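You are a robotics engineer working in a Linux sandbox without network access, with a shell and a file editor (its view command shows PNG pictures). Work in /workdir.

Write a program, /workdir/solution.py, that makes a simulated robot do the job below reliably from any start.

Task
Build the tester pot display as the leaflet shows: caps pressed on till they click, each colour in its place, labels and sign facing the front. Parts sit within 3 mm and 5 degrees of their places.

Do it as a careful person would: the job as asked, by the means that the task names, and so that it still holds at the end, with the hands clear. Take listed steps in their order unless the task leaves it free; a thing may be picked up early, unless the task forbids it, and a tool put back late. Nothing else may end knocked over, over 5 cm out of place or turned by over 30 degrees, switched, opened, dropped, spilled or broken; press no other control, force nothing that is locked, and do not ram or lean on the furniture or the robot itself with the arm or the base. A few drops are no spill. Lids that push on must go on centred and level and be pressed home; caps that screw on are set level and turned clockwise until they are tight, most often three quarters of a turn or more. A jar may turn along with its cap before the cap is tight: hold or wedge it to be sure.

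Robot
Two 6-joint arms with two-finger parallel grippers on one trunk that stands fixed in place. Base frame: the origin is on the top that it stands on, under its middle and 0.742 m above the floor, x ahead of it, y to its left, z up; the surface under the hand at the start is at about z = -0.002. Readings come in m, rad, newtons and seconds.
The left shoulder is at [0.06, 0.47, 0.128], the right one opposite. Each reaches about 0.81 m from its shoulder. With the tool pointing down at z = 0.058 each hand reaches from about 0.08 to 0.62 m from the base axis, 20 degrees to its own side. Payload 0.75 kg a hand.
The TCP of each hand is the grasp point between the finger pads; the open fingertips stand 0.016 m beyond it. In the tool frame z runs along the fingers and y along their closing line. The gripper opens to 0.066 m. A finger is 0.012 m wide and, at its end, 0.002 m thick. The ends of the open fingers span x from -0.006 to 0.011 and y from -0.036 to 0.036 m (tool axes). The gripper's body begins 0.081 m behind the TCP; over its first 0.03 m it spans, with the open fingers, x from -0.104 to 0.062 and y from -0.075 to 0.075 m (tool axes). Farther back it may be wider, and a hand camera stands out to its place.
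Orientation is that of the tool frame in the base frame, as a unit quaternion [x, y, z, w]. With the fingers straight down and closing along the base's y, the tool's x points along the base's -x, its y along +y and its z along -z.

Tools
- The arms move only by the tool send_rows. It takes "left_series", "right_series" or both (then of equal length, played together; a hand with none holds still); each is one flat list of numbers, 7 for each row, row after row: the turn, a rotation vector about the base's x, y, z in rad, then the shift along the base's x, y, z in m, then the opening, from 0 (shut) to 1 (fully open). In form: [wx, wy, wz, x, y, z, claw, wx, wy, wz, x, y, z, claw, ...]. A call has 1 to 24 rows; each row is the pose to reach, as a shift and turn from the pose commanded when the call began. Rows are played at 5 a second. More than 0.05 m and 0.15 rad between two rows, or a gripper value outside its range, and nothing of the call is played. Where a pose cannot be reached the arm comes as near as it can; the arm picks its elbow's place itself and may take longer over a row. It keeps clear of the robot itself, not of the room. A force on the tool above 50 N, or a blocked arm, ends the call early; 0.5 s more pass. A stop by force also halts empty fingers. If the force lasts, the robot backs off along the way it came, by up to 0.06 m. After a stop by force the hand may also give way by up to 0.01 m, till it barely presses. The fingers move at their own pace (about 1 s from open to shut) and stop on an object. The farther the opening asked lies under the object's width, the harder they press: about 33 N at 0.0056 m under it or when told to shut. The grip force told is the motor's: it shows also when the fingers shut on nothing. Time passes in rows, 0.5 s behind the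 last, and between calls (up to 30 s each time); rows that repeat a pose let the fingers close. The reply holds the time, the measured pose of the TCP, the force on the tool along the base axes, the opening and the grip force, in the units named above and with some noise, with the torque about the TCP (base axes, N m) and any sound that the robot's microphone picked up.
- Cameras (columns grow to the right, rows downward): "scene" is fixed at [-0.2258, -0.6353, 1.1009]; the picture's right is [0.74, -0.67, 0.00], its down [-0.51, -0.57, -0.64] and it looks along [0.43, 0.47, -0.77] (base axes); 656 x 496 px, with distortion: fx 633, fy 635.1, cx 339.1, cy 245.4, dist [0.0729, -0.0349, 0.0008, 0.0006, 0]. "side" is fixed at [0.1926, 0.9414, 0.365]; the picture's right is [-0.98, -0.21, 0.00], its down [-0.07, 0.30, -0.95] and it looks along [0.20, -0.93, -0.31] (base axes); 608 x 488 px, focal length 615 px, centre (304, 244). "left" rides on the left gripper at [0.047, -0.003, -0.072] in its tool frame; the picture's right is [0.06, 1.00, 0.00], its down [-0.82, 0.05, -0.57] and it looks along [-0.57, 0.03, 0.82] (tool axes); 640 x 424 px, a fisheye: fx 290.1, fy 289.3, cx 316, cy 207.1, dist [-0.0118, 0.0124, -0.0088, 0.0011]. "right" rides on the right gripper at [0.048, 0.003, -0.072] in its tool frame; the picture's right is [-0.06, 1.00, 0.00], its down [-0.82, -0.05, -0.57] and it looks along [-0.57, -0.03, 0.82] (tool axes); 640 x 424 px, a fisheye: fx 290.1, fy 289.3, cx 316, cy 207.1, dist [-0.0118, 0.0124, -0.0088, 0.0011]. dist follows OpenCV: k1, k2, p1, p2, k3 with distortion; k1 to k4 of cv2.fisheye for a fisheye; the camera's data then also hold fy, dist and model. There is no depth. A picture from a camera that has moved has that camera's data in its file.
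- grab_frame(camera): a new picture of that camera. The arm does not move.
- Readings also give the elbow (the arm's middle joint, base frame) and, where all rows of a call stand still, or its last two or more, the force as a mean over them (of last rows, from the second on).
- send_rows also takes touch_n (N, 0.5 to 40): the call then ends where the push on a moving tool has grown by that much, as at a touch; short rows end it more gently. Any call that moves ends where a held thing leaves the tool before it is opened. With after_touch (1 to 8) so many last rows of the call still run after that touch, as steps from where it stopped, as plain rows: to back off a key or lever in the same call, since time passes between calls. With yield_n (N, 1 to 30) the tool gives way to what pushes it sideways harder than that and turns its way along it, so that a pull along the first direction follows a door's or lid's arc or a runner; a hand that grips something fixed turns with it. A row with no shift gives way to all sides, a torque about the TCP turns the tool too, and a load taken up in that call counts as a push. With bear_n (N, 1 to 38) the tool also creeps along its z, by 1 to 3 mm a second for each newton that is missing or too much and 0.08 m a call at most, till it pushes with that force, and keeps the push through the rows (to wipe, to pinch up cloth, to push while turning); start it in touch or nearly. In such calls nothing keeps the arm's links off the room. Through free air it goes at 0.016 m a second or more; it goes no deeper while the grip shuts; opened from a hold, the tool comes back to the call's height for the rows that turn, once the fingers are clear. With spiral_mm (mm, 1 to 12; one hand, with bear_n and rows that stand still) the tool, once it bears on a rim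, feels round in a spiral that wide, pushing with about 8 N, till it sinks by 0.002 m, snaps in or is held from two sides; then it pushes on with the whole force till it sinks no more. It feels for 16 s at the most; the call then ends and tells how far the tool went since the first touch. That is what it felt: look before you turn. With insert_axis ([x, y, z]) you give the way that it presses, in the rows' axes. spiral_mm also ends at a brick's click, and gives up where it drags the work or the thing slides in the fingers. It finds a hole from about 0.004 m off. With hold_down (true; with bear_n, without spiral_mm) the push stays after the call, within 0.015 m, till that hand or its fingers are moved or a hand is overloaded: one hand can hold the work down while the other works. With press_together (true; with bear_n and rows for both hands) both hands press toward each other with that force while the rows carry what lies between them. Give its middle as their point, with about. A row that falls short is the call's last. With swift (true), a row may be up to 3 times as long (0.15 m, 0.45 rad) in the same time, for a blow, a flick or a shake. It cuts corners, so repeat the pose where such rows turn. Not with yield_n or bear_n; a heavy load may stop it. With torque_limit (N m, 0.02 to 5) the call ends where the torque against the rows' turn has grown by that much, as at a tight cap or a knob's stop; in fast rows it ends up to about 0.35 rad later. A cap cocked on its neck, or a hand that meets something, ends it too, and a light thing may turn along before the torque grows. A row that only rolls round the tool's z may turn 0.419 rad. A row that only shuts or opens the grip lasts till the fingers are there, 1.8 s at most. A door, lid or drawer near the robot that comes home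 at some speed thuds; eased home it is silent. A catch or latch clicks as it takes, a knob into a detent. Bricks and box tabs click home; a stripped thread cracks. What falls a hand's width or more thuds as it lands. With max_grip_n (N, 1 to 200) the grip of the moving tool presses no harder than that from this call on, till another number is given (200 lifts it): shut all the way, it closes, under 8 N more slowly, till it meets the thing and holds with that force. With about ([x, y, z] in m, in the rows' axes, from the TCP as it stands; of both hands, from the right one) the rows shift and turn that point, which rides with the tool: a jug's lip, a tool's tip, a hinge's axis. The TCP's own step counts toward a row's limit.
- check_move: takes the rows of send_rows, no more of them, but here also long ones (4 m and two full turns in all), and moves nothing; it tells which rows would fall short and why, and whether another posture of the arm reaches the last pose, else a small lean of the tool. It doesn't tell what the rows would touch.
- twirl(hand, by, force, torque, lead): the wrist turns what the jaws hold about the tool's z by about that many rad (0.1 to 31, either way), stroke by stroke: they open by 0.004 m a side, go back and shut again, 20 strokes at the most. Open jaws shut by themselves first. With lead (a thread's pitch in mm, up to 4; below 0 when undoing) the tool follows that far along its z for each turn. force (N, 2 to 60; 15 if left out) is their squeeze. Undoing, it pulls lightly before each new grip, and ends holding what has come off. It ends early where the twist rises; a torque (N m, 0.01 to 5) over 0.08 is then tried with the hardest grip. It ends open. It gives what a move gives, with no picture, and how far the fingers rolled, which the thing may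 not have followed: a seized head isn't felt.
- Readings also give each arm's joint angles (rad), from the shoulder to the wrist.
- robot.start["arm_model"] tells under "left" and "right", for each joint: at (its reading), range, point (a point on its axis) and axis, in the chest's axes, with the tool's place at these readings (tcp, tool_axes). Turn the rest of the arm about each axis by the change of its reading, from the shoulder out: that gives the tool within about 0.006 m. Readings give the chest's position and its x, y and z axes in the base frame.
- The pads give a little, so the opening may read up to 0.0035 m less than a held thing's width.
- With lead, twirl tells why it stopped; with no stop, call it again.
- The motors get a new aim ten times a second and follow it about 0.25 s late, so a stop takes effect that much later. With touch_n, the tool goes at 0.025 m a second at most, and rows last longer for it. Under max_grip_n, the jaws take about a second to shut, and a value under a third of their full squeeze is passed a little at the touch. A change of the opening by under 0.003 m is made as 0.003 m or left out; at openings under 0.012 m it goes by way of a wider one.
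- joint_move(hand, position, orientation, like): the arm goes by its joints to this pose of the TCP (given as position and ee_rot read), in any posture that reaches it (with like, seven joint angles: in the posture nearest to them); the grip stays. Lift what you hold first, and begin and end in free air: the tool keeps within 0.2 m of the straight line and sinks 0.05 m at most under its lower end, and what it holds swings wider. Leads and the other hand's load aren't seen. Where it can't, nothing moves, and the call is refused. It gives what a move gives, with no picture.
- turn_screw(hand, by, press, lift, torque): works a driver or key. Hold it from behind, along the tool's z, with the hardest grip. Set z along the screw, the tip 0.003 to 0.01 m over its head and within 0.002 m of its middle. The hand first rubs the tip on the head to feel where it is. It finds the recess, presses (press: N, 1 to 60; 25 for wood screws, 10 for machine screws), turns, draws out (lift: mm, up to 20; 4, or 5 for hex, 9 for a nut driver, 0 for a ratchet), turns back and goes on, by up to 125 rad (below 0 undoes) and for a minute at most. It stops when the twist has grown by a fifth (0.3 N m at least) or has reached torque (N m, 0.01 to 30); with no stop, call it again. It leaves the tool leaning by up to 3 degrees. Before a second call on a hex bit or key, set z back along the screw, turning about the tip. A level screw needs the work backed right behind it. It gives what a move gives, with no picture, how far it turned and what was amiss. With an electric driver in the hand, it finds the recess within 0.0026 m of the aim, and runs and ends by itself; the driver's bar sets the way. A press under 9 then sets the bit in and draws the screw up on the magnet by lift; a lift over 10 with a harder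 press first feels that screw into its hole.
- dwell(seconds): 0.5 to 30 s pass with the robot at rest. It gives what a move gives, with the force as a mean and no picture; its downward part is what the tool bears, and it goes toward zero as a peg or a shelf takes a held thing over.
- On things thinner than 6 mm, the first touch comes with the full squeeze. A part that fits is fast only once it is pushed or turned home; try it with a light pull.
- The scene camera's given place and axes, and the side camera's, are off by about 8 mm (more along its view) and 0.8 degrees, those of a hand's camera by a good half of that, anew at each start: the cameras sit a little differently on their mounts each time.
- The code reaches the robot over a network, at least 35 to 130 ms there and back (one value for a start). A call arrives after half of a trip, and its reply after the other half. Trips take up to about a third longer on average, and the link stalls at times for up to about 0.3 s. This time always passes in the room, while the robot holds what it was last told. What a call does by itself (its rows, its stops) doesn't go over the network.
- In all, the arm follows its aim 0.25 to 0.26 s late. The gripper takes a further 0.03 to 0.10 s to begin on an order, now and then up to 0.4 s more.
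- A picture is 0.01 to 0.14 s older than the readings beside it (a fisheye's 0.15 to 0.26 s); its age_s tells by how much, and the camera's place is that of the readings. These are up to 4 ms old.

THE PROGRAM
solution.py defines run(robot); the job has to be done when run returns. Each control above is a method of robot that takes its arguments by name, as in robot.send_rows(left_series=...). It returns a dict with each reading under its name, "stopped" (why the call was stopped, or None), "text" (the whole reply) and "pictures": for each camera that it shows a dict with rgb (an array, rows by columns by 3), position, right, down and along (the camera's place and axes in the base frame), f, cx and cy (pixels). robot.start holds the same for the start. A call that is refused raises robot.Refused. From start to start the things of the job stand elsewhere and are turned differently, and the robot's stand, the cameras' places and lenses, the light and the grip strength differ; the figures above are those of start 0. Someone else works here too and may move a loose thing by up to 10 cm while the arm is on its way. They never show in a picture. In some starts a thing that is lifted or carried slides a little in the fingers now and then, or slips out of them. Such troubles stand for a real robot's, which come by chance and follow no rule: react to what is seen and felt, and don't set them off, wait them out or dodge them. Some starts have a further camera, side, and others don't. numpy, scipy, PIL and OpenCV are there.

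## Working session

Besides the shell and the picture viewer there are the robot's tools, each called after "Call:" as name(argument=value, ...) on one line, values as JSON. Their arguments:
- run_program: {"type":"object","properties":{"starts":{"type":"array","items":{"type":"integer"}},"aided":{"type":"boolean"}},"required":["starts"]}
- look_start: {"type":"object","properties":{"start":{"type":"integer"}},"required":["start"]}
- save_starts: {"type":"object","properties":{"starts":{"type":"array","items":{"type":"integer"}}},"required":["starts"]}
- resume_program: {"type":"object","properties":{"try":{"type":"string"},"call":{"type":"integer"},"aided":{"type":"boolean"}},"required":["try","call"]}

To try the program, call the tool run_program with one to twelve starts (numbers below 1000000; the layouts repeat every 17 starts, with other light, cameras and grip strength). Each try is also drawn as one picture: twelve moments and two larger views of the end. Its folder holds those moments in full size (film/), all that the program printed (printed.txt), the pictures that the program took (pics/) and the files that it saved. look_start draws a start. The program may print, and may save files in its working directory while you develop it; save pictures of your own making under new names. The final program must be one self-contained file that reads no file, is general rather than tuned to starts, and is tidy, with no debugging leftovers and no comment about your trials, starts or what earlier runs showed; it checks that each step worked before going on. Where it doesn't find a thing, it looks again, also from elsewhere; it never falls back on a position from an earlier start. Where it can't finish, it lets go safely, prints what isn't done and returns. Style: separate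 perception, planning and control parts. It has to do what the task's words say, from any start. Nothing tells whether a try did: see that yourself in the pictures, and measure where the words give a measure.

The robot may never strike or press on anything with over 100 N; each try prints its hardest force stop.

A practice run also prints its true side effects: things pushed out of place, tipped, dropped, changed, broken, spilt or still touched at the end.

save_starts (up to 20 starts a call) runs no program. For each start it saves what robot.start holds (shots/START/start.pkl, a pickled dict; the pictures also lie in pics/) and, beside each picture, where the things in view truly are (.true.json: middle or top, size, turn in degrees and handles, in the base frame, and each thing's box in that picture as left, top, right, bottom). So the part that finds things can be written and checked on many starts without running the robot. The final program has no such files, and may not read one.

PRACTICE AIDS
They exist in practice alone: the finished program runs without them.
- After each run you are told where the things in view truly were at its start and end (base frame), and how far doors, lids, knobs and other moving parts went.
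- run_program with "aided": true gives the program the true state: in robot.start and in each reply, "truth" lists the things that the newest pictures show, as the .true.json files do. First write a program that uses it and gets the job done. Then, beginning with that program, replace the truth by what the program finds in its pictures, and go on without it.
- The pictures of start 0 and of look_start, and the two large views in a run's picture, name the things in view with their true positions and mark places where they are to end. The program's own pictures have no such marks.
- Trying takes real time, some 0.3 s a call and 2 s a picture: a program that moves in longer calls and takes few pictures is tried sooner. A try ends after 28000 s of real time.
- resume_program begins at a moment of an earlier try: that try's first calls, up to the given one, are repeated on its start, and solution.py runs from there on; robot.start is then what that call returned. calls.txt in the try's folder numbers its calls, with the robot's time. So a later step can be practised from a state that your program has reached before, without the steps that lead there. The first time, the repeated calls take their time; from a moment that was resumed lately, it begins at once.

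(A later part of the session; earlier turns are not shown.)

```bash
cd /workdir && cat src/70_worker.py src/45_scene.py
```

```text
# ======================================================================================
# Control: looking, picking and placing
# ======================================================================================

class Worker:
    """The skills of the two arms. One arm works at a time, while the other waits at its home posture."""

    PROBES = ((0, 0), (0, 0), (0, 1), (0, -1), (1, 0), (-1, 0), (0, 1.8), (0, -1.8))

    def __init__(self, robot):
        self.arms = {side: Arm(robot, side) for side in OTHER_SIDE}
        self.scene = Scene()
        self.planner = Planner(self.scene, self.arms)
        self.spotter_error = np.eye(4)

    def other(self, arm):
        return self.arms[OTHER_SIDE[arm.side]]

    def look(self, arm):
        other = self.other(arm)
        return arm.look(arm_solids(other.linkage, other.joints))

    # ---- moving

    def travel(self, arm, joints, gap=None):
        self.park(self.other(arm))
        self.go(arm, joints, gap)

    def go(self, arm, joints, gap=None):
        vias = self.planner.path(arm.side, joints, max(arm.gap, gap or 0))
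        arm.opening = arm.opening if gap is None else gap / FULL_GAP
        arm.follow(vias)
        if gap is not None and abs(arm.gap - gap) > 3 * MM:
            arm.set_gap(gap)

    def park(self, arm):
        if not arm.parked:
            self.go(arm, arm.home)
            arm.parked = True

    def back_off(self, arm):
        arm.line_to(arm.tool @ shift(z=-Planner.BACK_OFF))

    def inspect(self, points, distance, normals=None, count=1, without=(), earlier=()):
        """Pictures of some points, from different directions."""
        views = list(earlier)
        for _ in range(count):
            side, joints = self.planner.viewpoint(points, distance, normals, views, without)
            self.travel(self.arms[side], joints, FULL_GAP)
            views.append(self.look(self.arms[side]))
        return views

    # ---- picking

    def track(self, arm, thing, span):
        fit, score = self.scene.resight(thing, [self.look(arm)], span)
        TRACE("  track", thing.name, "score %.2f" % score, DBG[-1], "moved", to_twist(invert(thing.pose) @ fit.pose) / UNITS)  #dev
        if fit.support < 0.42:
            raise Missing(thing)
        thing.pose = fit.pose

    def take_hold(self, arm, thing, hold):
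        """From right behind a hold, go in and close the fingers; where that fails, come back."""
        gap = arm.gap
        self.track(arm, thing, 12 * MM)
        try:
            arm.line_to(thing.pose @ hold @ shift(z=-4 * MM))
            self.track(arm, thing, 4 * MM)
            for _ in range(3):
                arm.creep(thing.pose @ hold, PADS[None])
                if np.linalg.norm(carry(arm.tool, PADS) - carry(thing.pose @ hold, PADS)) < 1.3 * MM:
                    break
            arm.set_gap(0)
            TRACE("  gap %.1f" % (arm.gap / MM), "hold off", to_twist(invert(hold) @ invert(thing.pose) @ arm.tool) / UNITS)  #dev
            if not arm.grips(thing):
                raise Missing(thing)
        except Setback:
            arm.set_gap(gap)
            self.back_off(arm)
            raise
        strayed = to_twist(invert(thing.pose @ hold @ shift(*PADS)) @ arm.tool @ shift(*PADS))
        strayed *= [1, 0, 1, 0.5, 1, 1 if thing.kind.period == 0 else 0.5]
        arm.held, arm.hold = thing, GRIPS[thing.kind].settled(hold @ shift(*PADS) @ from_twist(strayed) @ shift(*-PADS))
        thing.held, thing.seat = True, None

    def pick(self, arm, thing, hold):
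        behind = arm.linkage.solve(thing.pose @ hold @ shift(z=-Planner.BACK_OFF))
        self.travel(arm, behind, self.planner.opening(arm.side, thing, hold))
        self.take_hold(arm, thing, hold)
        thing.origin = thing.pose
        arm.line_to(shift(z=Planner.RISE) @ arm.tool)

    def watch(self, arm):
        """Pictures of a held thing: by its own hand's camera, and by the other's if that stands by."""
        views = [self.look(each) for each in (arm, self.other(arm)) if each is arm or not each.parked]
        if not arm.grips(arm.held):
            raise Setback(f"the {arm.held.name} has left the fingers")
        return views

    def check_hold(self, arm, views):
        """See how the held thing sits in the fingers."""
        for view in views[1:]:
            view.pose = self.spotter_error @ view.pose
        arm.held.pose = self.scene.sight_held(arm.held, GRIPS[arm.held.kind].settled(arm.hold), *views)
        arm.hold = invert(arm.held.pose) @ views[0].tool

    def hand_over(self, giver, place, hold):
        thing, taker = giver.held, self.other(giver)
        self.travel(giver, giver.linkage.solve(place @ giver.hold))
        self.check_hold(giver, self.watch(giver))
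        behind = taker.linkage.solve(thing.pose @ hold @ shift(z=-Planner.BACK_OFF))
        self.go(taker, behind, GRIPS[thing.kind].open_gap)
        self.take_hold(taker, thing, hold)
        giver.held = None
        giver.set_gap(GRIPS[thing.kind].open_gap)
        self.back_off(giver)

    # ---- placing

    def post_spotter(self, seat):
        """The hand that holds the sign sees it edge on, so the other hand's camera watches from the front."""
        points = carry(seat, lattice((-75, -45, 45, 75), [-12], (-10, 30, 70)))
        with suppress(Setback):
            side, joints = self.planner.viewpoint(points, 0.19, np.tile(-seat[:3, 1], (len(points), 1)))
            self.go(self.arms[side], joints, FULL_GAP)

    def aim_at(self, arm, step):
        """Where the seat is, as the camera that rides with the held part sees it."""
        views = self.watch(arm)
        seats = [self.scene.sight_seat(step, [view], arm.held.solids) for view in views]
        self.spotter_error = seats[0] @ invert(seats[-1])
        self.check_hold(arm, views)
        return seats[0]

    def insert(self, arm, step):
        """Set the held part into its seat and let go; gives which of the seat's like poses it took."""
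        seat = self.scene.base.pose @ step.seat
        way_round = invert(seat) @ self.planner.placing(arm.side, arm.held, arm.hold, seat @ step.rest)
        self.travel(arm, arm.linkage.solve(seat @ step.way_in(step.depth + 25 * MM, arm.side) @ way_round @ arm.hold))
        if step.support == "arch":
            self.post_spotter(seat)
        seat = self.aim_at(arm, step)
        for x, y in np.array(self.PROBES) * step.play:
            arm.line_to(seat @ step.way_in(step.depth + 10 * MM, arm.side) @ way_round @ arm.hold, 0.04)
            seat = self.aim_at(arm, step)
            if self.lower(arm, step, seat @ shift(x, y), way_round):
                self.let_go(arm)
                return step.seat @ way_round
            arm.line_to(shift(z=16 * MM) @ arm.tool, 0.04)
        raise Setback(f"the {step.name} does not go into its place")

    def lower(self, arm, step, seat, way_round):
        """Go down in short strokes, pushing a little harder where the part stalls; tells whether it went in."""
        def height():
            return carry(invert(seat) @ arm.held.pose @ invert(way_round), step.feet)[:, 2]

        def stroke(level, free):
            hold = way_round @ arm.hold
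            arm.creep(seat @ step.way_in(level, arm.side) @ hold, carry(invert(hold), step.feet), free)
            TRACE("  lower", carry(invert(seat) @ arm.held.pose @ invert(way_round), step.feet) / MM - step.feet / MM, arm.force[2:])  #dev

        for clearance in (6 * MM, 2.5 * MM):
            stroke(step.depth + clearance, True)
        stalls = 0
        while height().mean() > 0.8 * MM and stalls < step.pushes:
            before = height().mean()
            stroke(max(before - 3.5 * MM, -MM) - stalls * 2 * MM, False)
            stalls += before - height().mean() < 1.3 * MM
            if stalls and height().mean() < 2.5 * MM:
                break
        self.check_hold(arm, self.watch(arm))
        TRACE("  height", height() / MM)  #dev
        return height().max() < np.clip(step.depth - 12 * MM, 3 * MM, 8 * MM)

    def let_go(self, arm):
        thing = arm.held
        arm.relax()
        arm.held, thing.held = None, False
        arm.set_gap(GRIPS[thing.kind].narrow_gap)
        self.back_off(arm)

    def set_down(self, arm, place):
        thing, base = arm.held, self.scene.base.pose
        spot = shift(*place[:2, 3], self.scene.table) @ turn(2, heading(place))
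        depth = 0.0 if place[2, 3] - self.scene.table < 2.5 * MM or lean(place) > 6 * DEG else SOCKET_DEPTH
        step = Step(thing.name, thing.kind, invert(base) @ spot, "table", depth, invert(spot) @ place)
        thing.pose = rolled_level(thing.kind, base @ self.insert(arm, step))

    def press_cap(self, cap):
        """Press on a cap with the shut fingertips, until it clicks."""
        side, hold, tip = self.planner.pressing(cap)
        arm = self.arms[side]
        self.travel(arm, arm.linkage.solve(shift(z=25 * MM) @ cap.pose @ hold), 0.0)
        pose = self.scene.sight_seated([cap], [self.look(arm)])[0][0]
        arm.line_to(shift(z=10 * MM) @ pose @ hold)
        for height in (7 * MM, 4 * MM, 0.5 * MM):
            arm.creep(shift(z=height) @ pose @ hold, tip[None], free=height > 2 * MM)
        cap.checked = arm.bear_down(tip, carry(pose @ hold, tip), 38)
        arm.line_to(shift(z=Planner.RISE) @ arm.tool)


# ======================================================================================
# Perception: what is where
# ======================================================================================

@dataclass(eq=False)
class Thing:
    kind: Kind
    pose: np.ndarray
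    name: str
    faced: bool = False
    held: bool = False
    origin: np.ndarray = None
    seat: np.ndarray = None
    checked: bool = True

    @property
    def shape(self):
        return LABELLED_POT if self.faced else self.kind.shape

    @property
    def solids(self):
        return self.kind.shape.solids.at(self.pose)

    @property
    def middle(self):
        return carry(self.pose, self.kind.middle)

    @property
    def upright(self):
        return lean(self.pose) < 6 * DEG


class Missing(Setback):
    """A thing is not where it was last seen."""

    def __init__(self, thing):
        super().__init__(f"the {thing.name} is not where it was")
        self.thing = thing


def unspun(kind, pose, before):
    """A round thing's outline does not show a turn about its axis, so that stays as it was."""
    return pose @ turn(2, -heading(invert(before) @ pose)) if kind.period == 0 else pose


def end_for_end(kind, pose):
    return pose @ shift(z=kind.height) @ turn(1, np.pi)


def rolled_level(kind, pose):
    """Roll a round thing that lies on its side until its y axis is level, for the fingers close along that."""
    return pose @ turn(2, np.arctan2(pose[2, 1], pose[2, 0])) if kind.period == 0 and abs(pose[2, 2]) < 0.9 else pose


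ROUND = np.arange(120) * 3 * DEG


def creaminess(pot, views, others, heights, painted):
    """For each angle round a pot, from -1 to 1: whether it has the label's colour at some heights, against another."""
    out = np.c_[np.sin(ROUND), -np.cos(ROUND), 0 * ROUND]
    label, weight = np.zeros(len(ROUND)), np.zeros(len(ROUND))
    tint = unit(np.add(CREAM, 0.1)) - unit(np.add(PAINTS[pot.name], 0.1))
    for view in views:
        plain = carry(pot.pose, 21.8 * MM * out + painted * MM * UP)
        facing = (unit(view.eye - plain) * (out @ pot.pose[:3, :3].T)).sum(1)
        trust = np.clip(facing - 0.25, 0, 0.4) * view.shows(plain, others) / np.linalg.norm(view.eye - pot.middle)
        paint = unit(view.colours(plain) + 0.1)
        for height in heights:
            ring = carry(pot.pose, POT_RADIUS * out + height * MM * UP)
            share = (unit(view.colours(ring) + 0.1) - paint) @ tint / (tint @ tint)
            seen = trust * view.shows(ring, others)
            label, weight = label + seen * np.clip(4 * share - 1.8, -1, 1), weight + seen
    return label / (weight + 0.5)


def read_label(pot, views, others):
    """The turn about its axis that takes a pot's front to the middle of its label, if that shows clearly."""
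    window = np.where(np.abs(wrap(ROUND[:, None] - ROUND)) < LABEL_ANGLE, 1, -1)
    scores = window @ creaminess(pot, views, others, (13, 19, 27, 32), 44)
    best = scores.argmax()
    rival = scores[np.abs(wrap(ROUND - ROUND[best])) > 14 * DEG].max()
    DBG.append((pot.name, scores[best], scores[best] - rival))  #dev
    return ROUND[best] if scores[best] - rival > 3 else None


class Scene:
    """The things on the table, as far as the pictures have shown them."""

    STOCK = {POT: 9, SHELVES["long shelf"]: 1, SHELVES["short shelf"]: 1, ARCH: 1, SIGN: 1, CAP: 2,
             POSTS["long post"]: 2, POSTS["short post"]: 2}
    RAISED = {ARCH: 8 * MM, SIGN: 5 * MM, POSTS["long post"]: 5 * MM}
    STANDS = {ARCH: box([-0.105, -0.025, -8 * MM], [0.105, 0.025, 0]),
              SIGN: box([-0.087, -0.02, -5 * MM], [0.087, 0.02, 0]) + box([-0.087, -0.01, 0], [0.087, 0.01, 13 * MM])}
    STANDING, LEANING = freedom(10, 10, 1.5, 0.5, 0.5, 10), freedom(10, 10, 1, 3, 3, 10)
    SETTLED, LYING = freedom(10, 10, 0.4, 0.3, 0.3, 10), freedom(10, 10, 8, 12, 12, 10)
    ALOFT = freedom(5, 5, 4, 1, 1, 2)
    CELL = 20 * MM

    def __init__(self):
        self.table = 0.0
        self.base = None
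        self.things, self.lost = [], []
        self.fixtures = robot_solids(self.table)
        self.clutter = Solids()
        self.bare_spots = np.zeros((0, 2))

    def of(self, kind):
        return [thing for thing in self.things if thing.kind is kind]

    def solids(self, *without):
        return sum((thing.solids for thing in self.things if not thing.held and thing not in without), self.fixtures)

    # ---- the first look round

    def set_base(self, pose):
        self.table, self.base = pose[2, 3], Thing(BASE, pose, "base", seat=np.eye(4))
        self.things.append(self.base)

    def take_stock(self, views):
        """Find the things as they are laid out, and note the parts that were not seen."""
        self.fence_in(self.find(LEAFLET, 1, views))
        self.find(CUP, 3, views)
        for kind, count in self.STOCK.items():
            if kind is POSTS["long post"]:
                self.find_rack(views)
            for thing in self.find(kind, count, views):
                self.note_stand(thing)
        self.name_pots(views)
        self.lost = [Thing(POT, None, name) for name in PAINTS if all(pot.name != name for pot in self.of(POT))]
        self.lost += [Thing(kind, None, kind.name) for kind, count in self.STOCK.items() if kind is not POT
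                      for _ in range(count - len(self.of(kind)))]

    def note_stand(self, thing):
        if thing.kind in self.STANDS and thing.upright and 2.5 * MM < thing.pose[2, 3] - self.table < 12 * MM:
            self.fixtures += self.STANDS[thing.kind].at(thing.pose)

    def fence_in(self, leaflets):
        """The wall behind the leaflet, and the leaflets of the next work places, which stand in line with it."""
        for leaflet in leaflets:
            ground = shift(*leaflet.pose[:3, 3]) @ turn(2, heading(leaflet.pose))
            self.fixtures += box([-1.5, 0.185, -0.02], [1.5, 0.5, 1]).at(ground)
            for side in (-1, 1):
                self.fixtures += LEAFLET.shape.solids.at(leaflet.pose @ shift(0.74 * side))

    def candidates(self, kind, views, area, others, tries, any_way=False):
        """Scores and fits, the best first, of things that stand as they are laid out, or else rest any way."""
        if any_way:
            rests = [shift(z=self.table + level) @ rest for rest in kind.rests for level in (0, 12 * MM, BASE_SIZE[2])]
        else:
            rests = [shift(z=self.table + self.RAISED.get(kind, 0)) @ kind.rests[0]]
        poses, scores = search(kind, rests, views, area, others)
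        return best_fits(kind, poses, scores, views, others, self.LYING if any_way else self.STANDING, tries)

    def find(self, kind, count, views):
        """Add things of a kind until the scene has that many of them."""
        found, wanted = [], count - len(self.of(kind))
        for score, fit in self.candidates(kind, views, WORKSPACE, self.solids(), wanted + 4) if wanted else []:
            if score > kind.sure and len(found) < wanted and not overlaps(kind, fit.pose, self.solids()):
                found.append(Thing(kind, fit.pose, kind.name))
                self.things.append(found[-1])
        return found

    def find_rack(self, views):
        """The rack lies round the foot of a long post; the posts then stand in its holes."""
        post, others = POSTS["long post"], self.solids()
        feet = [fit.pose[:2, 3] for _, fit in self.candidates(post, views, WORKSPACE, others, 5)]
        ways = np.concatenate([turn(2, np.arange(120) * 3 * DEG) @ shift(x) for x in RACK_HOLES[2:]])
        poses = np.array([shift(*foot, self.table) @ ways for foot in feet]).reshape(-1, 4, 4)
        fits = best_fits(RACK, poses, edge_scores(RACK.shape, poses, views, 2.5), views, others, self.STANDING, 3)
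        if fits and fits[0][0] > RACK.sure:
            self.things.append(Thing(RACK, fits[0][1].pose, RACK.name))
            poses = fits[0][1].pose @ shift(RACK_HOLES, 0, self.RAISED[post])
            fits = best_fits(post, poses, np.ones(len(poses)), views, self.solids(), self.STANDING, len(poses))
            self.things += [Thing(post, fit.pose, post.name) for score, fit in fits[:2] if score > 0.85 * post.sure]

    def name_pots(self, views):
        pots = self.of(POT)
        lids = np.array([carry(pot.pose, [0, 0, 48 * MM]) for pot in pots]).reshape(-1, 3)
        agreement = colour_agreement(lids, views, list(PAINTS.values()))
        for row, column in zip(*linear_sum_assignment(-np.log(agreement + 1e-3))):
            pots[row].name = list(PAINTS)[column]
            self.face(pots[row], views_of(POT, pots[row].pose, views, most=12))

    def map_table(self, views):
        """Note where the table is bare, and where things that are no part of the job lie on it."""
        spots, size = WORKSPACE.spots(self.CELL / 2)
        points = np.c_[spots, np.full(len(spots), self.table)]
        wood = np.median(np.concatenate([view.colours(points[view.shows(points)]) for view in views[::3]]), 0)
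        agreement = colour_agreement(points, views, [wood]).reshape(size)
        unexplained = self.solids().distance(points + 10 * MM * UP).reshape(size) > 22 * MM
        covered = cv2.morphologyEx(np.uint8((agreement < 0.22) & unexplained), cv2.MORPH_OPEN, np.ones((2, 2)))
        spots, half = spots.reshape(*size, 2), self.CELL / 4
        for row, column in zip(*np.nonzero(np.diff(covered[::2], axis=1, prepend=0) == 1)):
            first, length = spots[2 * row, column], np.argmin(np.r_[covered[2 * row, column:], 0])
            self.clutter += box([*(first - [2 * half, half]), self.table],
                                [*(first + [2 * half, (2 * length - 1) * half]), self.table + 30 * MM])
        self.bare_spots = spots[::2, ::2][cv2.erode(np.float32(agreement), np.ones((5, 5)))[::2, ::2] > 0.45]

    # ---- keeping track

    def lose(self, thing):
        thing.held, thing.faced, thing.seat = False, False, None
        if thing in self.things:
            self.things.remove(thing)
            self.lost.append(thing)

    def regain(self, thing, pose):
        thing.pose = pose
        self.lost.remove(thing)
        self.things.append(thing)

    def traces(self, thing, views, area, hints=()):
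        """Scores and poses, the best first, of what might be a lost thing; `hints` are poses to try in any case."""
        kind, others = thing.kind, self.solids(thing)
        if kind is POT:
            kind = replace(POT, colours=[PAINTS[thing.name]], probes=lattice([0], [0], (6, 47)))
        fits = [each for any_way in (False, True) for each in self.candidates(kind, views, area, others, 4, any_way)]
        poses = [*hints, *(fit.pose for score, fit in fits if score > 0.7 * kind.sure)]
        poses = [*hints, *(end_for_end(kind, pose) for pose in poses)]
        fits += [refit(kind, pose, views, others, self.LYING) for pose in poses]
        found = [(score - 0.02 * (lean(fit.pose) > 6 * DEG), rolled_level(kind, fit.pose)) for score, fit in fits
                 if not overlaps(kind, fit.pose, others)]
        TRACE("  traces", thing.name, *["%.2f %s %.0f" % (s, _fmt(p[:3, 3] / MM), lean(p) / DEG) for s, p in sorted(found, key=lambda e: -e[0])[:3]])  #dev
        return sorted(found, key=lambda each: -each[0])

    def tell_ends(self, thing, views):
        """Both ends look much alike, but a pot's label lies nearer to its bottom and a shelf's top has recesses."""
        kind, others, wrong_way = thing.kind, self.solids(thing), False
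        if kind is POT:
            low, high = (creaminess(thing, views, others, [height], 52 - height).clip(0).sum() for height in (12, 40))
            wrong_way = high > 2 * low + 3
            TRACE("  ends", thing.name, "%.1f %.1f" % (low, high))  #dev
        elif kind in SHELVES.values() and thing.pose[2, 2] < 0:
            plain, recessed = (refit(kind, pose, views, others, self.LYING)[0]
                               for pose in (thing.pose, end_for_end(kind, thing.pose)))
            wrong_way = recessed > 0.84 * plain
            TRACE("  ends", thing.name, "%.2f %.2f" % (plain, recessed))  #dev
        if wrong_way:
            thing.pose = end_for_end(kind, thing.pose)

    def face(self, pot, views):
        """Turn a pot's frame to its label, if the pictures show where that is."""
        others = self.solids(pot)
        angle = read_label(pot, views, others)
        if angle is not None:
            fit = fit_pose(LABELLED_POT, pot.pose @ turn(2, angle), views, freedom(1, 1, 1, 0.5, 0.5, 4), others, (4, 2))
            pot.pose, pot.faced = fit.pose, True
        return angle is not None

    def resight(self, thing, views, span=12 * MM):
        """Fit a resting thing anew near its known pose; gives the fit, and how surely it shows the thing."""
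        kind, others, frame = thing.kind, self.solids(thing), level_frame(thing.kind, thing.pose)
        if thing.held:
            frame[:3, :3] = views[0].tool[:3, :3]
        swing = 0 if kind.period == 0 and thing.upright else 6 * DEG
        x, y, yaw = grid((span, 2 * MM), (span, 2 * MM), (swing, 1.5 * DEG))
        trials = frame @ shift(x, y) @ turn(2, yaw) @ invert(frame) @ thing.pose
        pose = trials[edge_scores(kind.shape, trials, views, 3).argmax()]
        leeway = self.SETTLED if thing.upright and kind is not SIGN else self.LEANING
        fit = fit_pose(kind.shape, pose, views, self.ALOFT if thing.held else leeway, others, frame=level_frame(kind, pose))
        fit.pose = unspun(kind, fit.pose, thing.pose)
        return fit, credit(kind, fit, views, others)

    # ---- the display

    @property
    def seated(self):
        return [thing for thing in self.things if thing.seat is not None]

    def fit_display(self, pose, views, near=(0, 0, 0), load=Solids()):
        """Fit the base, with the parts that stand firm on it, above all near one of its points."""
        shape, others = Shape(), self.solids(*self.seated) + load
        for thing in self.seated:
            if thing.kind is POT:
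                others += POT.shape.solids.at(pose @ thing.seat)
            else:
                shape.add_shape(thing.kind.shape, thing.seat)
        return fit_pose(shape, pose, views, freedom(1.5, 1.5, 1, 0.3, 0.3, 0.7), others, (12, 6, 3, 2),
                        frame=pose @ shift(*near))

    def sight_display(self, views, near, load=Solids()):
        """The base's pose as these pictures show it."""
        fit = self.fit_display(self.base.pose, views, near, load)
        TRACE("  display", "%.2f %.0f" % (fit.support, fit.amount), to_twist(invert(self.base.pose @ shift(*near)) @ fit.pose @ shift(*near)) / UNITS, fit.spread(near) / MM)  #dev
        if fit.refuted:
            raise Missing(self.base)
        if fit.spread()[:2].max() < 0.5 * MM:
            self.move_display(fit.pose)
        return fit.pose

    def move_display(self, pose):
        level = shift(*pose[:2, 3], self.table) @ turn(2, heading(pose))
        for thing in self.seated:
            thing.pose = level @ thing.seat

    def sight_seat(self, step, views, load):
        """Where a step's seat is. The posts have some play, so a part that they carry is fitted by itself."""
        if step.support == "table":
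            return self.base.pose @ step.seat
        base = self.sight_display(views, step.seat[:3, 3], load)
        support = next(thing for thing in self.seated if thing.name == step.support)
        if support is self.base:
            return base @ step.seat
        fit = fit_pose(support.kind.shape, base @ support.seat, views, freedom(1, 1, 0.5, 0.2, 0.2, 0.4),
                       self.solids(support) + load, frame=base @ step.seat)
        TRACE("  support", "%.2f %.0f" % (fit.support, fit.amount), to_twist(invert(base @ step.seat) @ fit.pose @ invert(support.seat) @ step.seat) / UNITS)  #dev
        return fit.pose @ invert(support.seat) @ step.seat

    def find_display(self, views):
        """Find the base anew, after it was moved."""
        area, others = Area(*self.base.pose[:2, 3], 0.13), self.solids(*self.seated)
        poses = [self.base.pose] + [fit.pose for _, fit in self.candidates(BASE, views, area, others, 6)]
        fit = max((self.fit_display(pose, views) for pose in poses), key=lambda each: each.support)
        TRACE("  base", "%.2f %.0f" % (fit.support, fit.amount), to_twist(invert(self.base.pose) @ fit.pose) / UNITS)  #dev
        if fit.refuted:
            raise Missing(self.base)
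        self.move_display(fit.pose)

    def sight_seated(self, things, views):
        """For seated things: the pose at which each is seen, and how far that is off its seat (infinite if unseen)."""
        base, sightings = self.sight_display(views, np.mean([thing.seat[:3, 3] for thing in things], 0)), []
        for thing in things:
            kind, seat = thing.kind, base @ thing.seat
            fit = fit_pose(kind.shape, seat, views, freedom(1, 1, 1, 1.5, 1.5, 1), self.solids(thing), reaches=(12, 6, 3, 2))
            pose = unspun(kind, fit.pose, seat)
            miss = np.linalg.norm(carry(pose, kind.skin) - carry(seat, kind.skin), axis=1).max()
            TRACE("  misfit", thing.name, "%.2f %.0f" % (fit.support, fit.amount), to_twist(invert(seat) @ pose) / UNITS, "%.1f" % (miss / MM))  #dev
            sightings.append((pose, np.inf if fit.refuted else miss))
        return sightings

    def label_turn(self, pot, views):
        """How far a seated pot's label is turned from the front; None if the pictures do not show it."""
        others, angle = self.solids(pot), read_label(pot, views, self.solids(pot))
        fit = fit_pose(LABELLED_POT, pot.pose @ turn(2, angle or 0), views, freedom(1, 1, 1, 0.5, 0.5, 4), others, (4, 2))
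        turned = heading(invert(self.base.pose) @ fit.pose)
        TRACE("  label", pot.name, DBG[-1], angle and "%.0f" % (wrap(angle) / DEG), "%.1f" % (turned / DEG), "sd %.1f" % (np.sqrt(np.linalg.inv(fit.information + np.eye(6))[5, 5]) / DEG))  #dev
        return None if angle is None else turned

    # ---- in the fingers

    def sight_held(self, thing, hold, view, front=None):
        """The pose of a thing in the fingers: near its hold (the tool's pose in its frame), unless it has slid."""
        shape, pose, pads = thing.kind.shape, view.tool @ invert(hold), view.tool @ shift(*PADS)
        x, z, swing = grid((12 * MM, 2 * MM), (12 * MM, 2 * MM), (16 * DEG, 2 * DEG))
        trials = pads @ shift(x, 0, z) @ turn(1, swing) @ invert(pads) @ pose
        starts = pose, trials[edge_scores(shape, trials, [front or view], 3, samples=80).argmax()]
        if thing.kind is SIGN:
            return self.sight_held_sign(starts, pads, view, front)
        leeways = freedom(1.5, 0.3, 1, 0.5, 2, 0.7), freedom(5, 0.3, 5, 0.5, 8, 1)
        kept, moved = (fit_pose(shape, start, [view], leeway, expected=pose, frame=pads, wobble=Eye.STEADY / 2)
                       for start, leeway in zip(starts, leeways))
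        TRACE("  held", "%.2f %.2f %.0f" % (kept.support, moved.support, kept.amount), *(to_twist(invert(pads) @ fit.pose @ invert(pose) @ pads) / UNITS for fit in (kept, moved)), "SLID" * int(moved.support > kept.support + 0.03))  #dev
        return unspun(thing.kind, (moved if moved.support > kept.support + 0.03 else kept).pose, pose)

    def sight_held_sign(self, starts, pads, view, front):
        """Seen edge on, the sign shows only where its plane is; a slide within that plane shows from the front."""
        pose = starts[0]
        if front:
            fits = [fit_pose(SIGN.shape, start, [front], freedom(5, 0.01, 5, 0.01, 8, 0.01), self.solids(),
                             expected=pose, frame=pads) for start in starts]
            TRACE("  front", "%.2f %.2f %.0f" % (fits[0].support, fits[1].support, fits[0].amount), *(to_twist(invert(pose) @ fit.pose) / UNITS for fit in fits))  #dev
            pose = max(fits, key=lambda fit: credit(SIGN, fit, [front], self.solids())).pose
        fit = fit_pose(SIGN.shape, pose, [view], freedom(0.01, 0.2, 0.01, 0.2, 0.01, 0.3), reaches=(3, 2), frame=pads,
                       wobble=Eye.STEADY / 2)
        TRACE("  held", "%.2f %.0f" % (fit.support, fit.amount), to_twist(invert(pads) @ fit.pose @ invert(pose) @ pads) / UNITS)  #dev
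        return fit.pose
```

```bash
cd /workdir && cat src/55_planner.py src/50_grips.py
```

```text
# ======================================================================================
# Planning: grasps, staging places, viewpoints and paths
# ======================================================================================

@dataclass
class Transfer:
    """Pick a thing with one arm and take it to its goal, to a staging place, or to the other hand."""
    side: str
    hold: np.ndarray
    cost: float
    stage: np.ndarray = None
    other_hold: np.ndarray = None


class Planner:
    BACK_OFF, RISE = 50 * MM, 35 * MM

    def __init__(self, scene, arms):
        self.scene, self.arms = scene, arms
        self.random = np.random.default_rng(0)

    def obstacles(self, side, *without, right_now=False):
        """What an arm has to keep off. By the time it moves, the other arm is at home, unless that holds something."""
        other = self.arms[OTHER_SIDE[side]]
        solids = self.scene.solids(*without) + self.scene.clutter
        if other.held and other.held not in without:
            solids += other.held.solids
        return solids + arm_solids(other.linkage, other.joints if other.held or right_now else other.home)

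    # ---- how good a posture is

    def strain(self, side, tools):
        """Joint angles for tool poses, and a cost that grows toward the arm's limits."""
        linkage = self.arms[side].linkage
        joints = linkage.solve(tools)
        room = np.minimum(joints - linkage.LOWEST, linkage.HIGHEST - joints)
        cost = (np.maximum(1 - room / [0.3, 0.3, 0.45, 0.3, 0.3, 0.3], 0) ** 2).sum(-1) + (joints[..., 3] / 2.2) ** 2
        return joints, np.where(linkage.allows(joints), cost, np.inf)

    def clearance(self, side, joints, gap, obstacles, load=None):
        """Least distance of the arm, with any load's points, from the obstacles, the table and itself."""
        linkage = self.arms[side].linkage
        upper, fore, tools = linkage.frames(joints)
        centres, radii = hand_balls(gap)
        fingers, hand = carry(tools, finger_points(gap)), carry(tools, centres)
        forearm = carry(fore, np.linspace(0, linkage.FOREARM, 8)[:, None] * UP)
        upper_arm = carry(upper, np.linspace(0.05, 0.3, 6)[:, None] * UP)
        bodies = [(fingers, 0.0), (hand, radii), (forearm, 33 * MM)]
        bodies += [] if load is None else [(carry(tools, load), 0.0)]
        room = [obstacles.clearances(*body) for body in bodies]
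        room += [(points[..., 2] - radius).min(1) - self.scene.table + (4 * MM if points is fingers else 0)
                 for points, radius in bodies]
        wide = centres[:, 0] < -0.05
        for link, body, radius in ((forearm[:, :6], hand[:, wide], 36 * MM), (upper_arm, hand, 55 * MM)):
            room.append(np.linalg.norm(link[:, None] - body[:, :, None], axis=-1).min((1, 2)) - radius)
        return np.min(room, 0)

    def hold_costs(self, side, thing, tools, gap, least=2.5 * MM):
        """Cost of each tool pose for taking or leaving a thing: with the way in, and the way up."""
        shape, tools = tools.shape[:-2], tools.reshape(-1, 4, 4)
        obstacles = self.obstacles(side, thing)
        ways = [tools, tools @ shift(z=-self.BACK_OFF / 2), shift(z=self.RISE) @ tools, tools @ shift(z=-self.BACK_OFF)]
        postures = [self.strain(side, way) for way in ways]
        costs = np.max([cost for _, cost in postures], 0) + (np.arccos(-tools[:, 2, 2].clip(-1, 1)) / (75 * DEG)) ** 2
        room = np.full(len(tools), np.inf)
        for joints, _ in postures:
            live = np.flatnonzero(np.isfinite(costs) & (room > least))
            room[live] = np.minimum(room[live], self.clearance(side, joints[live], gap, obstacles))
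        costs += 2 * np.maximum(1 - room / (12 * MM), 0) ** 2
        return np.where(room > least, costs, np.inf).reshape(shape)

    # ---- getting a thing from where it is to where it belongs

    def seat_costs(self, side, thing, tools, least=2.5 * MM):
        """Cost of each tool pose for leaving a thing. Over the display, the hand's camera should see the base."""
        base, eye = self.scene.base.pose, self.arms[side].eye
        marks = carry(invert(shift(z=self.RISE) @ tools.reshape(-1, 4, 4) @ eye.mount), carry(base, BASE.probes))
        seen = (sample(eye.disc, eye.lens.project(marks)) > 0).mean(-1).reshape(tools.shape[:-2])
        over_base = np.linalg.norm(tools[..., :2, 3] - base[:2, 3], axis=-1) < BASE.reach
        blindness = 5 * over_base * np.maximum(1 - 2 * seen, 0) ** 2
        stretch = 3 * np.isinf(self.strain(side, shift(z=50 * MM) @ tools)[1])
        return self.hold_costs(side, thing, tools, GRIPS[thing.kind].narrow_gap, least) + blindness + stretch

    def opening(self, side, thing, hold):
        """How far to open the fingers for a pick: less where the room is tight."""
        grips = GRIPS[thing.kind]
        roomy = np.isfinite(self.hold_costs(side, thing, thing.pose @ hold, grips.open_gap))
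        return grips.open_gap if roomy else grips.narrow_gap

    def transfer(self, thing, goal, shunned=()):
        """The best next pick for a thing; `shunned` lists (side, tool pose) of picks that have failed."""
        grips, starts, ends = GRIPS[thing.kind], {}, {}
        start = shift(z=0 if thing.upright else 2 * MM) @ thing.pose
        for side in self.arms:
            wide, narrow = (self.hold_costs(side, thing, start @ grips.holds, gap)
                            for gap in (grips.open_gap, grips.narrow_gap))
            starts[side] = np.minimum(wide, narrow + 2) + grips.costs[:, None]
            for tool in (tool for failed_side, tool in shunned if failed_side == side):
                starts[side] += 3.0 * (np.abs(thing.pose @ grips.holds - tool).max((-1, -2)) < 0.3)
            ends[side] = self.seat_costs(side, thing, goal @ grips.settled(grips.holds)).min(1)
        blind = np.inf if thing.kind is POT and not thing.faced else 0
        plans = [self.choose(side, grips, starts[side] + ends[side][:, None] + blind) for side in self.arms]
        ends = {side: costs + grips.costs for side, costs in ends.items()}
        if min(plan.cost for plan in plans) > 4 and thing.kind not in (SIGN, ARCH):
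            plans += self.stagings(thing, starts, ends)
        if min(plan.cost for plan in plans) > {SIGN: 4, ARCH: 4, CAP: np.inf}.get(thing.kind, 9):
            plans += self.hand_overs(thing, starts, ends)
        if min(plan.cost for plan in plans) == np.inf and len(grips.symmetries) > 2 and not thing.upright:
            plans += self.stagings(thing, starts, ends, lying=True)
        plan = min(plans, key=lambda each: each.cost)
        if not np.isfinite(plan.cost):
            raise Setback(f"no way was found to take the {thing.name} to its place")
        return replace(plan, hold=invert(thing.pose) @ start @ plan.hold)

    @staticmethod
    def choose(side, grips, costs):
        return Transfer(side, grips.holds.reshape(-1, 4, 4)[costs.argmin()], costs.min())

    @staticmethod
    def best_rows(costs, count=24):
        return np.argsort(costs)[:min(count, np.isfinite(costs).sum())]

    def free_places(self, thing, lying=False, count=10):
        """Poses on the bare table, with room round them, as near as may be to both arms."""
        kind, spots = thing.kind, self.scene.bare_spots
        points = np.c_[spots, np.full(len(spots), self.scene.table + 12 * MM)]
        obstacles = self.scene.solids(thing) + self.scene.clutter
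        room = obstacles.distance(points)
        far = np.array([np.linalg.norm(spots - arm.linkage.shoulder[:2], axis=1) for arm in self.arms.values()])
        unwanted = np.maximum(far.max(0), 0.52) + np.maximum(0.3 - far.min(0), 0) - 2 * np.minimum(room, 0.07)
        unwanted[(room < 35 * MM) | (spots[:, 0] < 70 * MM)] = np.inf
        yaws = np.arange(0, 360 / (1 if lying else len(GRIPS[kind].symmetries)), 15 if kind.period else 24) * DEG
        places = []
        while len(places) < count and np.isfinite(unwanted.min(initial=np.inf)):
            spot = spots[unwanted.argmin()]
            unwanted[np.linalg.norm(spots - spot, axis=1) < 45 * MM] = np.inf
            poses = shift(*spot, self.scene.table) @ turn(2, yaws) @ kind.rests[lying]
            poses = poses[obstacles.clearances(carry(poses, kind.skin), 0.0) > 12 * MM]
            places += [poses] if len(poses) else []
        return np.concatenate(places) if places else np.zeros((0, 4, 4))

    def stagings(self, thing, starts, ends, lying=False):
        """Picks that set a thing on the table, where another grip or the other arm takes it on."""
        grips, places = GRIPS[thing.kind], self.free_places(thing, lying, 4 if lying else 10)
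        first, second = {}, np.full(len(places), 12.0 if not thing.upright else np.inf)
        for side in self.arms:
            rows = self.best_rows(starts[side].min(1))
            leaving = self.hold_costs(side, thing, places[:, None, None] @ grips.holds[rows], grips.narrow_gap)
            first[side] = rows, leaving.min(2) + starts[side].min(1)[rows]
            rows = self.best_rows(ends[side])
            taking = self.hold_costs(side, thing, places[:, None, None] @ grips.holds[rows], grips.open_gap)
            second = np.minimum(second, (taking.min(2) + ends[side][rows]).min(1, initial=np.inf))
        plans = []
        for side, (rows, costs) in first.items():
            costs = costs + second[:, None]
            if costs.size:
                place, row = np.unravel_index(costs.argmin(), costs.shape)
                hold = grips.holds[rows[row], starts[side][rows[row]].argmin()]
                plans.append(Transfer(side, hold, 2.5 + 0.7 * costs.min(), places[place]))
        return plans

    def place_aside(self, side):
        """A place for the thing that an arm holds: on the table, or else where it was taken from."""
        arm, thing = self.arms[side], self.arms[side].held
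        grips, places = GRIPS[thing.kind], np.r_[[thing.origin], self.free_places(thing)]
        costs = self.hold_costs(side, thing, places[:, None] @ grips.symmetries @ arm.hold, grips.narrow_gap, least=0)
        costs[0] += -20 if thing.kind is SIGN else 20
        if not np.isfinite(costs.min()):
            raise Setback(f"there is no place to put the {thing.name} aside")
        return places[costs.min(1).argmin()]

    def meeting_places(self, thing):
        """Poses in the air between the arms; for a thing that has to be turned over, also on its side."""
        pitches = (0,) if thing.upright else both_ways(0, 45, 90)
        x, y, z, yaw, pitch = combinations((0.2, 0.3), (-0.15, 0, 0.15), (0.2, 0.26), range(0, 360, 30), pitches)
        places = shift(x, y, z) @ turn(2, yaw * DEG) @ turn(1, pitch * DEG)
        places = places[self.scene.solids(thing).clearances(carry(places, thing.kind.skin), 0.0) > 25 * MM]
        return self.random.permutation(places)[:200]

    @staticmethod
    def hand_distances(first, second, gap):
        """How far apart two hands are, for each pair out of two lists of holds."""
        centres, radii = hand_balls(gap)
        points = np.r_[centres, finger_points(gap)]
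        radii = np.r_[radii + 5 * MM, np.full(len(points) - len(radii), 2 * MM)]
        return np.array([[(cdist(one, other) - radii - radii[:, None]).min() for other in carry(second, points)]
                         for one in carry(first, points)])

    def hand_overs(self, thing, starts, ends):
        """Picks that bring a thing to where the other hand can take it in the air."""
        grips, places, plans = GRIPS[thing.kind], self.meeting_places(thing), []
        options = grips.holds.reshape(-1, 4, 4)
        for giver, taker in itertools.permutations(self.arms):
            start, end = starts[giver].ravel(), np.repeat(ends[taker], len(grips.symmetries))
            given, taken = self.best_rows(start, 60), self.best_rows(end + self.random.random(len(end)), 60)
            if not len(given) or not len(taken) or not len(places):
                continue
            apart = self.hand_distances(options[given], options[taken], grips.width)
            giving, taking = (self.hold_costs(side, thing, places[:, None] @ options[rows], grips.open_gap) + costs[rows]
                              for side, rows, costs in ((giver, given, start), (taker, taken, end)))
            costs = giving[:, :, None] + taking[:, None] + np.where(apart > 6 * MM, 20 * MM / np.abs(apart), np.inf)
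            place, first, second = np.unravel_index(costs.argmin(), costs.shape)
            plans.append(Transfer(giver, options[given[first]], 3 + 0.7 * costs.min(), places[place],
                                  options[taken[second]]))
        return plans

    def placing(self, side, thing, hold, goal):
        """Of the poses that look like the goal, the one that this hold reaches best."""
        goals = goal @ GRIPS[thing.kind].symmetries
        costs = self.seat_costs(side, thing, goals @ hold, least=-MM)
        swing = np.abs(self.arms[side].linkage.solve(goals @ hold) - self.arms[side].joints).max(1)
        if not np.isfinite(costs.min()):
            raise Setback(f"the {thing.name} cannot be set down from this hold")
        return goals[(costs + 0.1 * swing).argmin()]

    def pressing(self, cap):
        """The arm, the tool's pose on a cap and the point of the shut fingertips with which to press it."""
        way, tilt = combinations(range(0, 360, 15), both_ways(0, 10, 20, 30, 42)) * DEG
        tips = np.c_[3.6 - 3.9 * np.sign(-tilt), 0 * tilt, np.full(len(tilt), 16.4)] * MM
        holds = shift(z=CAP_HEIGHT) @ turn(2, way) @ turn(1, -tilt) @ DOWNWARD @ shift(*-tips.T)
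        costs = {side: self.hold_costs(side, cap, cap.pose @ holds, 0.0) + (tilt / (30 * DEG)) ** 2 + 0.3 * arm.parked
                 + 0.1 * np.abs(arm.linkage.solve(cap.pose @ holds) - arm.joints).max(1) for side, arm in self.arms.items()}
        side = min(costs, key=lambda each: costs[each].min())
        if not np.isfinite(costs[side].min()):
            raise Setback("the cap cannot be reached for pressing")
        return side, holds[costs[side].argmin()], tips[costs[side].argmin()]

    # ---- looking

    def viewpoint(self, points, distance, normals=None, earlier=(), without=()):
        """An arm and a posture from which its camera sees most of some points, from a new direction."""
        target, options = points.mean(0), []
        way, tilt, reach = combinations(range(0, 360, 15), (0, 18, 36, 52), (1, 1.3, 1.7))
        busy = sum((arm_solids(arm.linkage, arm.joints) for arm in self.arms.values() if arm.held), Solids())
        hiding = self.scene.solids(*without) + busy
        for side in [side for side, arm in self.arms.items() if not arm.held]:
            arm = self.arms[side]
            sight = arm.eye.mount[:3, 3] + distance * reach[:, None] * [-np.sin(17 * DEG), 0, np.cos(17 * DEG)]
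            tools = shift(*target) @ turn(2, way * DEG) @ turn(1, -tilt * DEG) @ DOWNWARD @ shift(*-sight.T)
            joints, costs = self.strain(side, tools)
            costs += 1.5 * (reach - 1) + ((tilt - 22) / 45) ** 2 + 0.15 * np.abs(joints - arm.joints).max(1)
            costs += 0.6 * arm.parked
            eyes = (tools @ arm.eye.mount)[:, :3, 3]
            for view in earlier:
                costs += 3 * np.maximum(unit(eyes - target) @ unit(view.eye - target) - 0.6, 0) / 0.4
            live, obstacles = self.best_rows(costs, 120), self.obstacles(side) + busy.at(shift(z=-45 * MM))
            for index in live[self.clearance(side, joints[live], FULL_GAP, obstacles) > 18 * MM]:
                seen = ~hiding.hide(eyes[index], points) * 1.0
                if normals is not None:
                    seen *= np.clip(2 * (unit(eyes[index] - points) * normals).sum(1) - 0.2, 0, 1)
                options.append((costs[index] + 5 * (1 - seen.mean()), side, joints[index]))
        if not options:
            raise Setback("no camera can be brought near that place")
        return min(options, key=lambda option: option[0])[1:]

    # ---- moving

    def raised(self, side, joints, height):
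        linkage = self.arms[side].linkage
        lifted = linkage.solve(shift(z=height) @ linkage.tool(joints))
        return lifted if linkage.allows(lifted) else joints + np.array([0, -2.5, 1, 0, 0.5, 0]) * height

    def path(self, side, goal, gap):
        """Postures to go through, in straight lines of the joints, from where an arm is to a goal."""
        arm, obstacles = self.arms[side], self.obstacles(side, right_now=True)
        load = carry(invert(arm.hold), arm.held.kind.skin) if arm.held else None
        start, heights = arm.joints, (0, 0.04, 0.09, 0.15, 0.22)
        ends = self.clearance(side, np.array([start, goal]), gap, obstacles, load)
        routes = [[self.raised(side, end, height) for end, height in ((start, first), (goal, second)) if height]
                  for first, second in itertools.product(heights, heights)]
        for count in range(150):
            first, second = (self.raised(side, end, self.random.choice(heights)) for end in (start, goal))
            middle = first + self.random.random(6) * (second - first) + self.random.normal([0, -0.3, 0, 0, 0, 0], 0.35)
            routes.append([first, middle, second])
        routes = [np.array([start, *vias, goal]) for vias in routes if all(arm.linkage.allows(via) for via in vias)]
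        weights = np.array([1, 1, 1, 0.5, 0.5, 0.4])
        routes.sort(key=lambda each: (np.abs(np.diff(each, axis=0) * weights).max(1) + 0.3).sum())
        for berth, route in itertools.product((22 * MM, 9 * MM), routes):
            joints = np.vstack([np.linspace(a, b, int(np.abs((b - a) * weights).max() / 0.025) + 2)
                                for a, b in zip(route, route[1:])])
            steps = np.abs(np.diff(joints, axis=0) * weights).max(1) * 0.4
            run = np.r_[0, np.cumsum(steps)]
            margin = (np.minimum(ends[0] + 0.12 * run, ends[1] + 0.12 * (run[-1] - run)) - 2 * MM).clip(None, berth)
            if all((self.clearance(side, joints[part], gap, obstacles, load) >= margin[part]).all()
                   for part in (slice(0, None, 5), slice(None))):
                return [via for before, via in zip(route, route[1:]) if np.abs(via - before).max() > 1e-3]
        raise Setback(f"no clear way was found for the {side} arm")


# ======================================================================================
# Planning: the hand's room and the ways to hold each kind of thing
# ======================================================================================

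def finger_points(gap):
    """Points on the edges of both fingers, in the tool frame."""
    depth = np.array([16.4, 10, 3, -5, -14, -24, -35])
    back = 14 - depth
    inner, outer = np.maximum(0.1 * back + 0.2, 0), np.maximum(2.7 + 0.44 * back, 2)
    near, far = 8.9 + 0.2 * back, -2.2 - 0.36 * back
    points = np.vstack([np.c_[x, y, depth] for x in (near, far) for y in (inner, outer)]
                       + [np.c_[(near + far) / 2, outer, depth]]) * MM + [0, gap / 2, 0]
    return np.r_[points, points * [1, -1, 1]]


def hand_balls(gap):
    """Centres and radii of balls that cover the rest of the hand, in the tool frame."""
    half = gap / 2 / MM
    pairs = [(14, half + 19, -52, 17), (-12, half + 19, -50, 15), (-20, half + 22, -70, 17), (8, half + 26, -74, 16),
             (-12, 58, -98, 19), (12, 58, -98, 19), (0, 24, -101, 21), (-92, 11, -103, 19), (-66, 11, -103, 20),
             (-84, 8, -130, 21), (0, 28, -135, 28), (48, 6, -86, 16)]
    balls = np.array([(x, side * y, z, radius) for x, y, z, radius in pairs for side in (-1, 1)]
                     + [(0, 0, -101, 21), (-36, 0, -112, 26), (28, 0, -108, 22), (0, 0, -170, 34)]) * MM
    return balls[:, :3], balls[:, 3]


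class Grips:
    """The holds on a kind that keep the hand's body off it. Each row has those that its symmetry makes alike."""

    def __init__(self, kind, width, alike, options):
        self.kind, self.width = kind, width
        self.open_gap, self.narrow_gap = (min(width + room, FULL_GAP) for room in (18 * MM, 10 * MM))
        self.symmetries = turn(2, np.arange(alike) * 2 * np.pi / alike)
        poses, costs = (np.array(column) for column in zip(*options))
        centres, radii = hand_balls(width)
        clear = kind.shape.solids.clearances(carry(poses, centres), radii) > 3 * MM
        self.holds, self.costs = self.symmetries @ poses[clear, None], costs[clear]

    def settled(self, hold):
        """A hold as it is once the thing is lifted: the thin sign lies flat between the pads."""
        if self.kind is not SIGN:
            return hold
        pads = hold @ shift(*PADS) * [[1, 0, 1, 1], [0, 1, 0, 0], [1, 0, 1, 1], [0, 0, 0, 1]]
        across, along = unit(pads[..., :3, 1]), unit(pads[..., :3, 2])
        pads[..., :3, :3] = np.stack([np.cross(across, along), across, along], -1)
        return pads @ shift(*-PADS)


def holds(spots, tilts, ways=(0,), slants=(0,)):
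    """Tool poses in a thing's frame, each with a cost, for spots (x, z, cost) in millimetres and angles in degrees."""
    spots = [(side * x, z, cost) for x, z, cost in spots for side in ((-1, 1) if x else (1,))]
    return [(shift(x * MM, 0, z * MM) @ turn(2, way * DEG) @ turn(1, -tilt * DEG) @ turn(0, slant * DEG)
             @ DOWNWARD @ shift(*-PADS), cost + min((tilt / 70) ** 2, 2) + 0.6 * abs(slant))
            for (x, z, cost), tilt, way, slant in itertools.product(spots, tilts, ways, slants)]


def both_ways(*values):
    return sorted({sign * value for value in values for sign in (-1, 1)})


ABOVE, ASIDE, BELOW = both_ways(0, 10, 20, 30, 42, 55), both_ways(70, 90, 110) + [-125, 145], [-160, 160, 180]
GRIPS = {grips.kind: grips for grips in (
    Grips(POT, 42 * MM, 1, holds([(0, 45, 0)], ABOVE + ASIDE, range(0, 360, 12))
          + holds([(0, 10, 1)], ASIDE + BELOW, range(0, 360, 45))),
    Grips(CAP, 2 * CAP_RADIUS, 30, holds([(0, 12.5, 0)], ABOVE) + holds([(0, 9, 0)], ASIDE)),
    Grips(ARCH, ARCH_WIDTH, 2, holds([(0, 74, 0), (25, 74, 0.8), (50, 74, 2.5)], ABOVE + both_ways(70))
          + holds([(73, 15, 5), (73, 42, 5)], both_ways(70, 90, 110), [90])),
    Grips(SIGN, SIGN_SIZE[1], 1, holds([(0, 57, 0), (30, 57, 0.5), (60, 57, 1.5)], ABOVE + both_ways(70, 90),
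                                       (0, 180), both_ways(0, 4, 8))),
    *(Grips(kind, SHELF_WIDTH, 2, holds([(0, 11, 0), (20, 11, 1.2), (40, 11, 4)], ABOVE)
            + holds([(20, 1, 0), (40, 1, 1)], BELOW)) for kind in SHELVES.values()),
    *(Grips(POSTS[name], 2 * POST_RADIUS, 30, holds([(0, top / MM - 8, 0), (0, top / MM - 18, 0.2)], ABOVE + ASIDE)
            + holds([(0, 8, 0.3), (0, 0.45 * top / MM, 0.3)], ASIDE))
      for name, (top, _) in (("short post", SHORT_POST), ("long post", LONG_POST))))}
```

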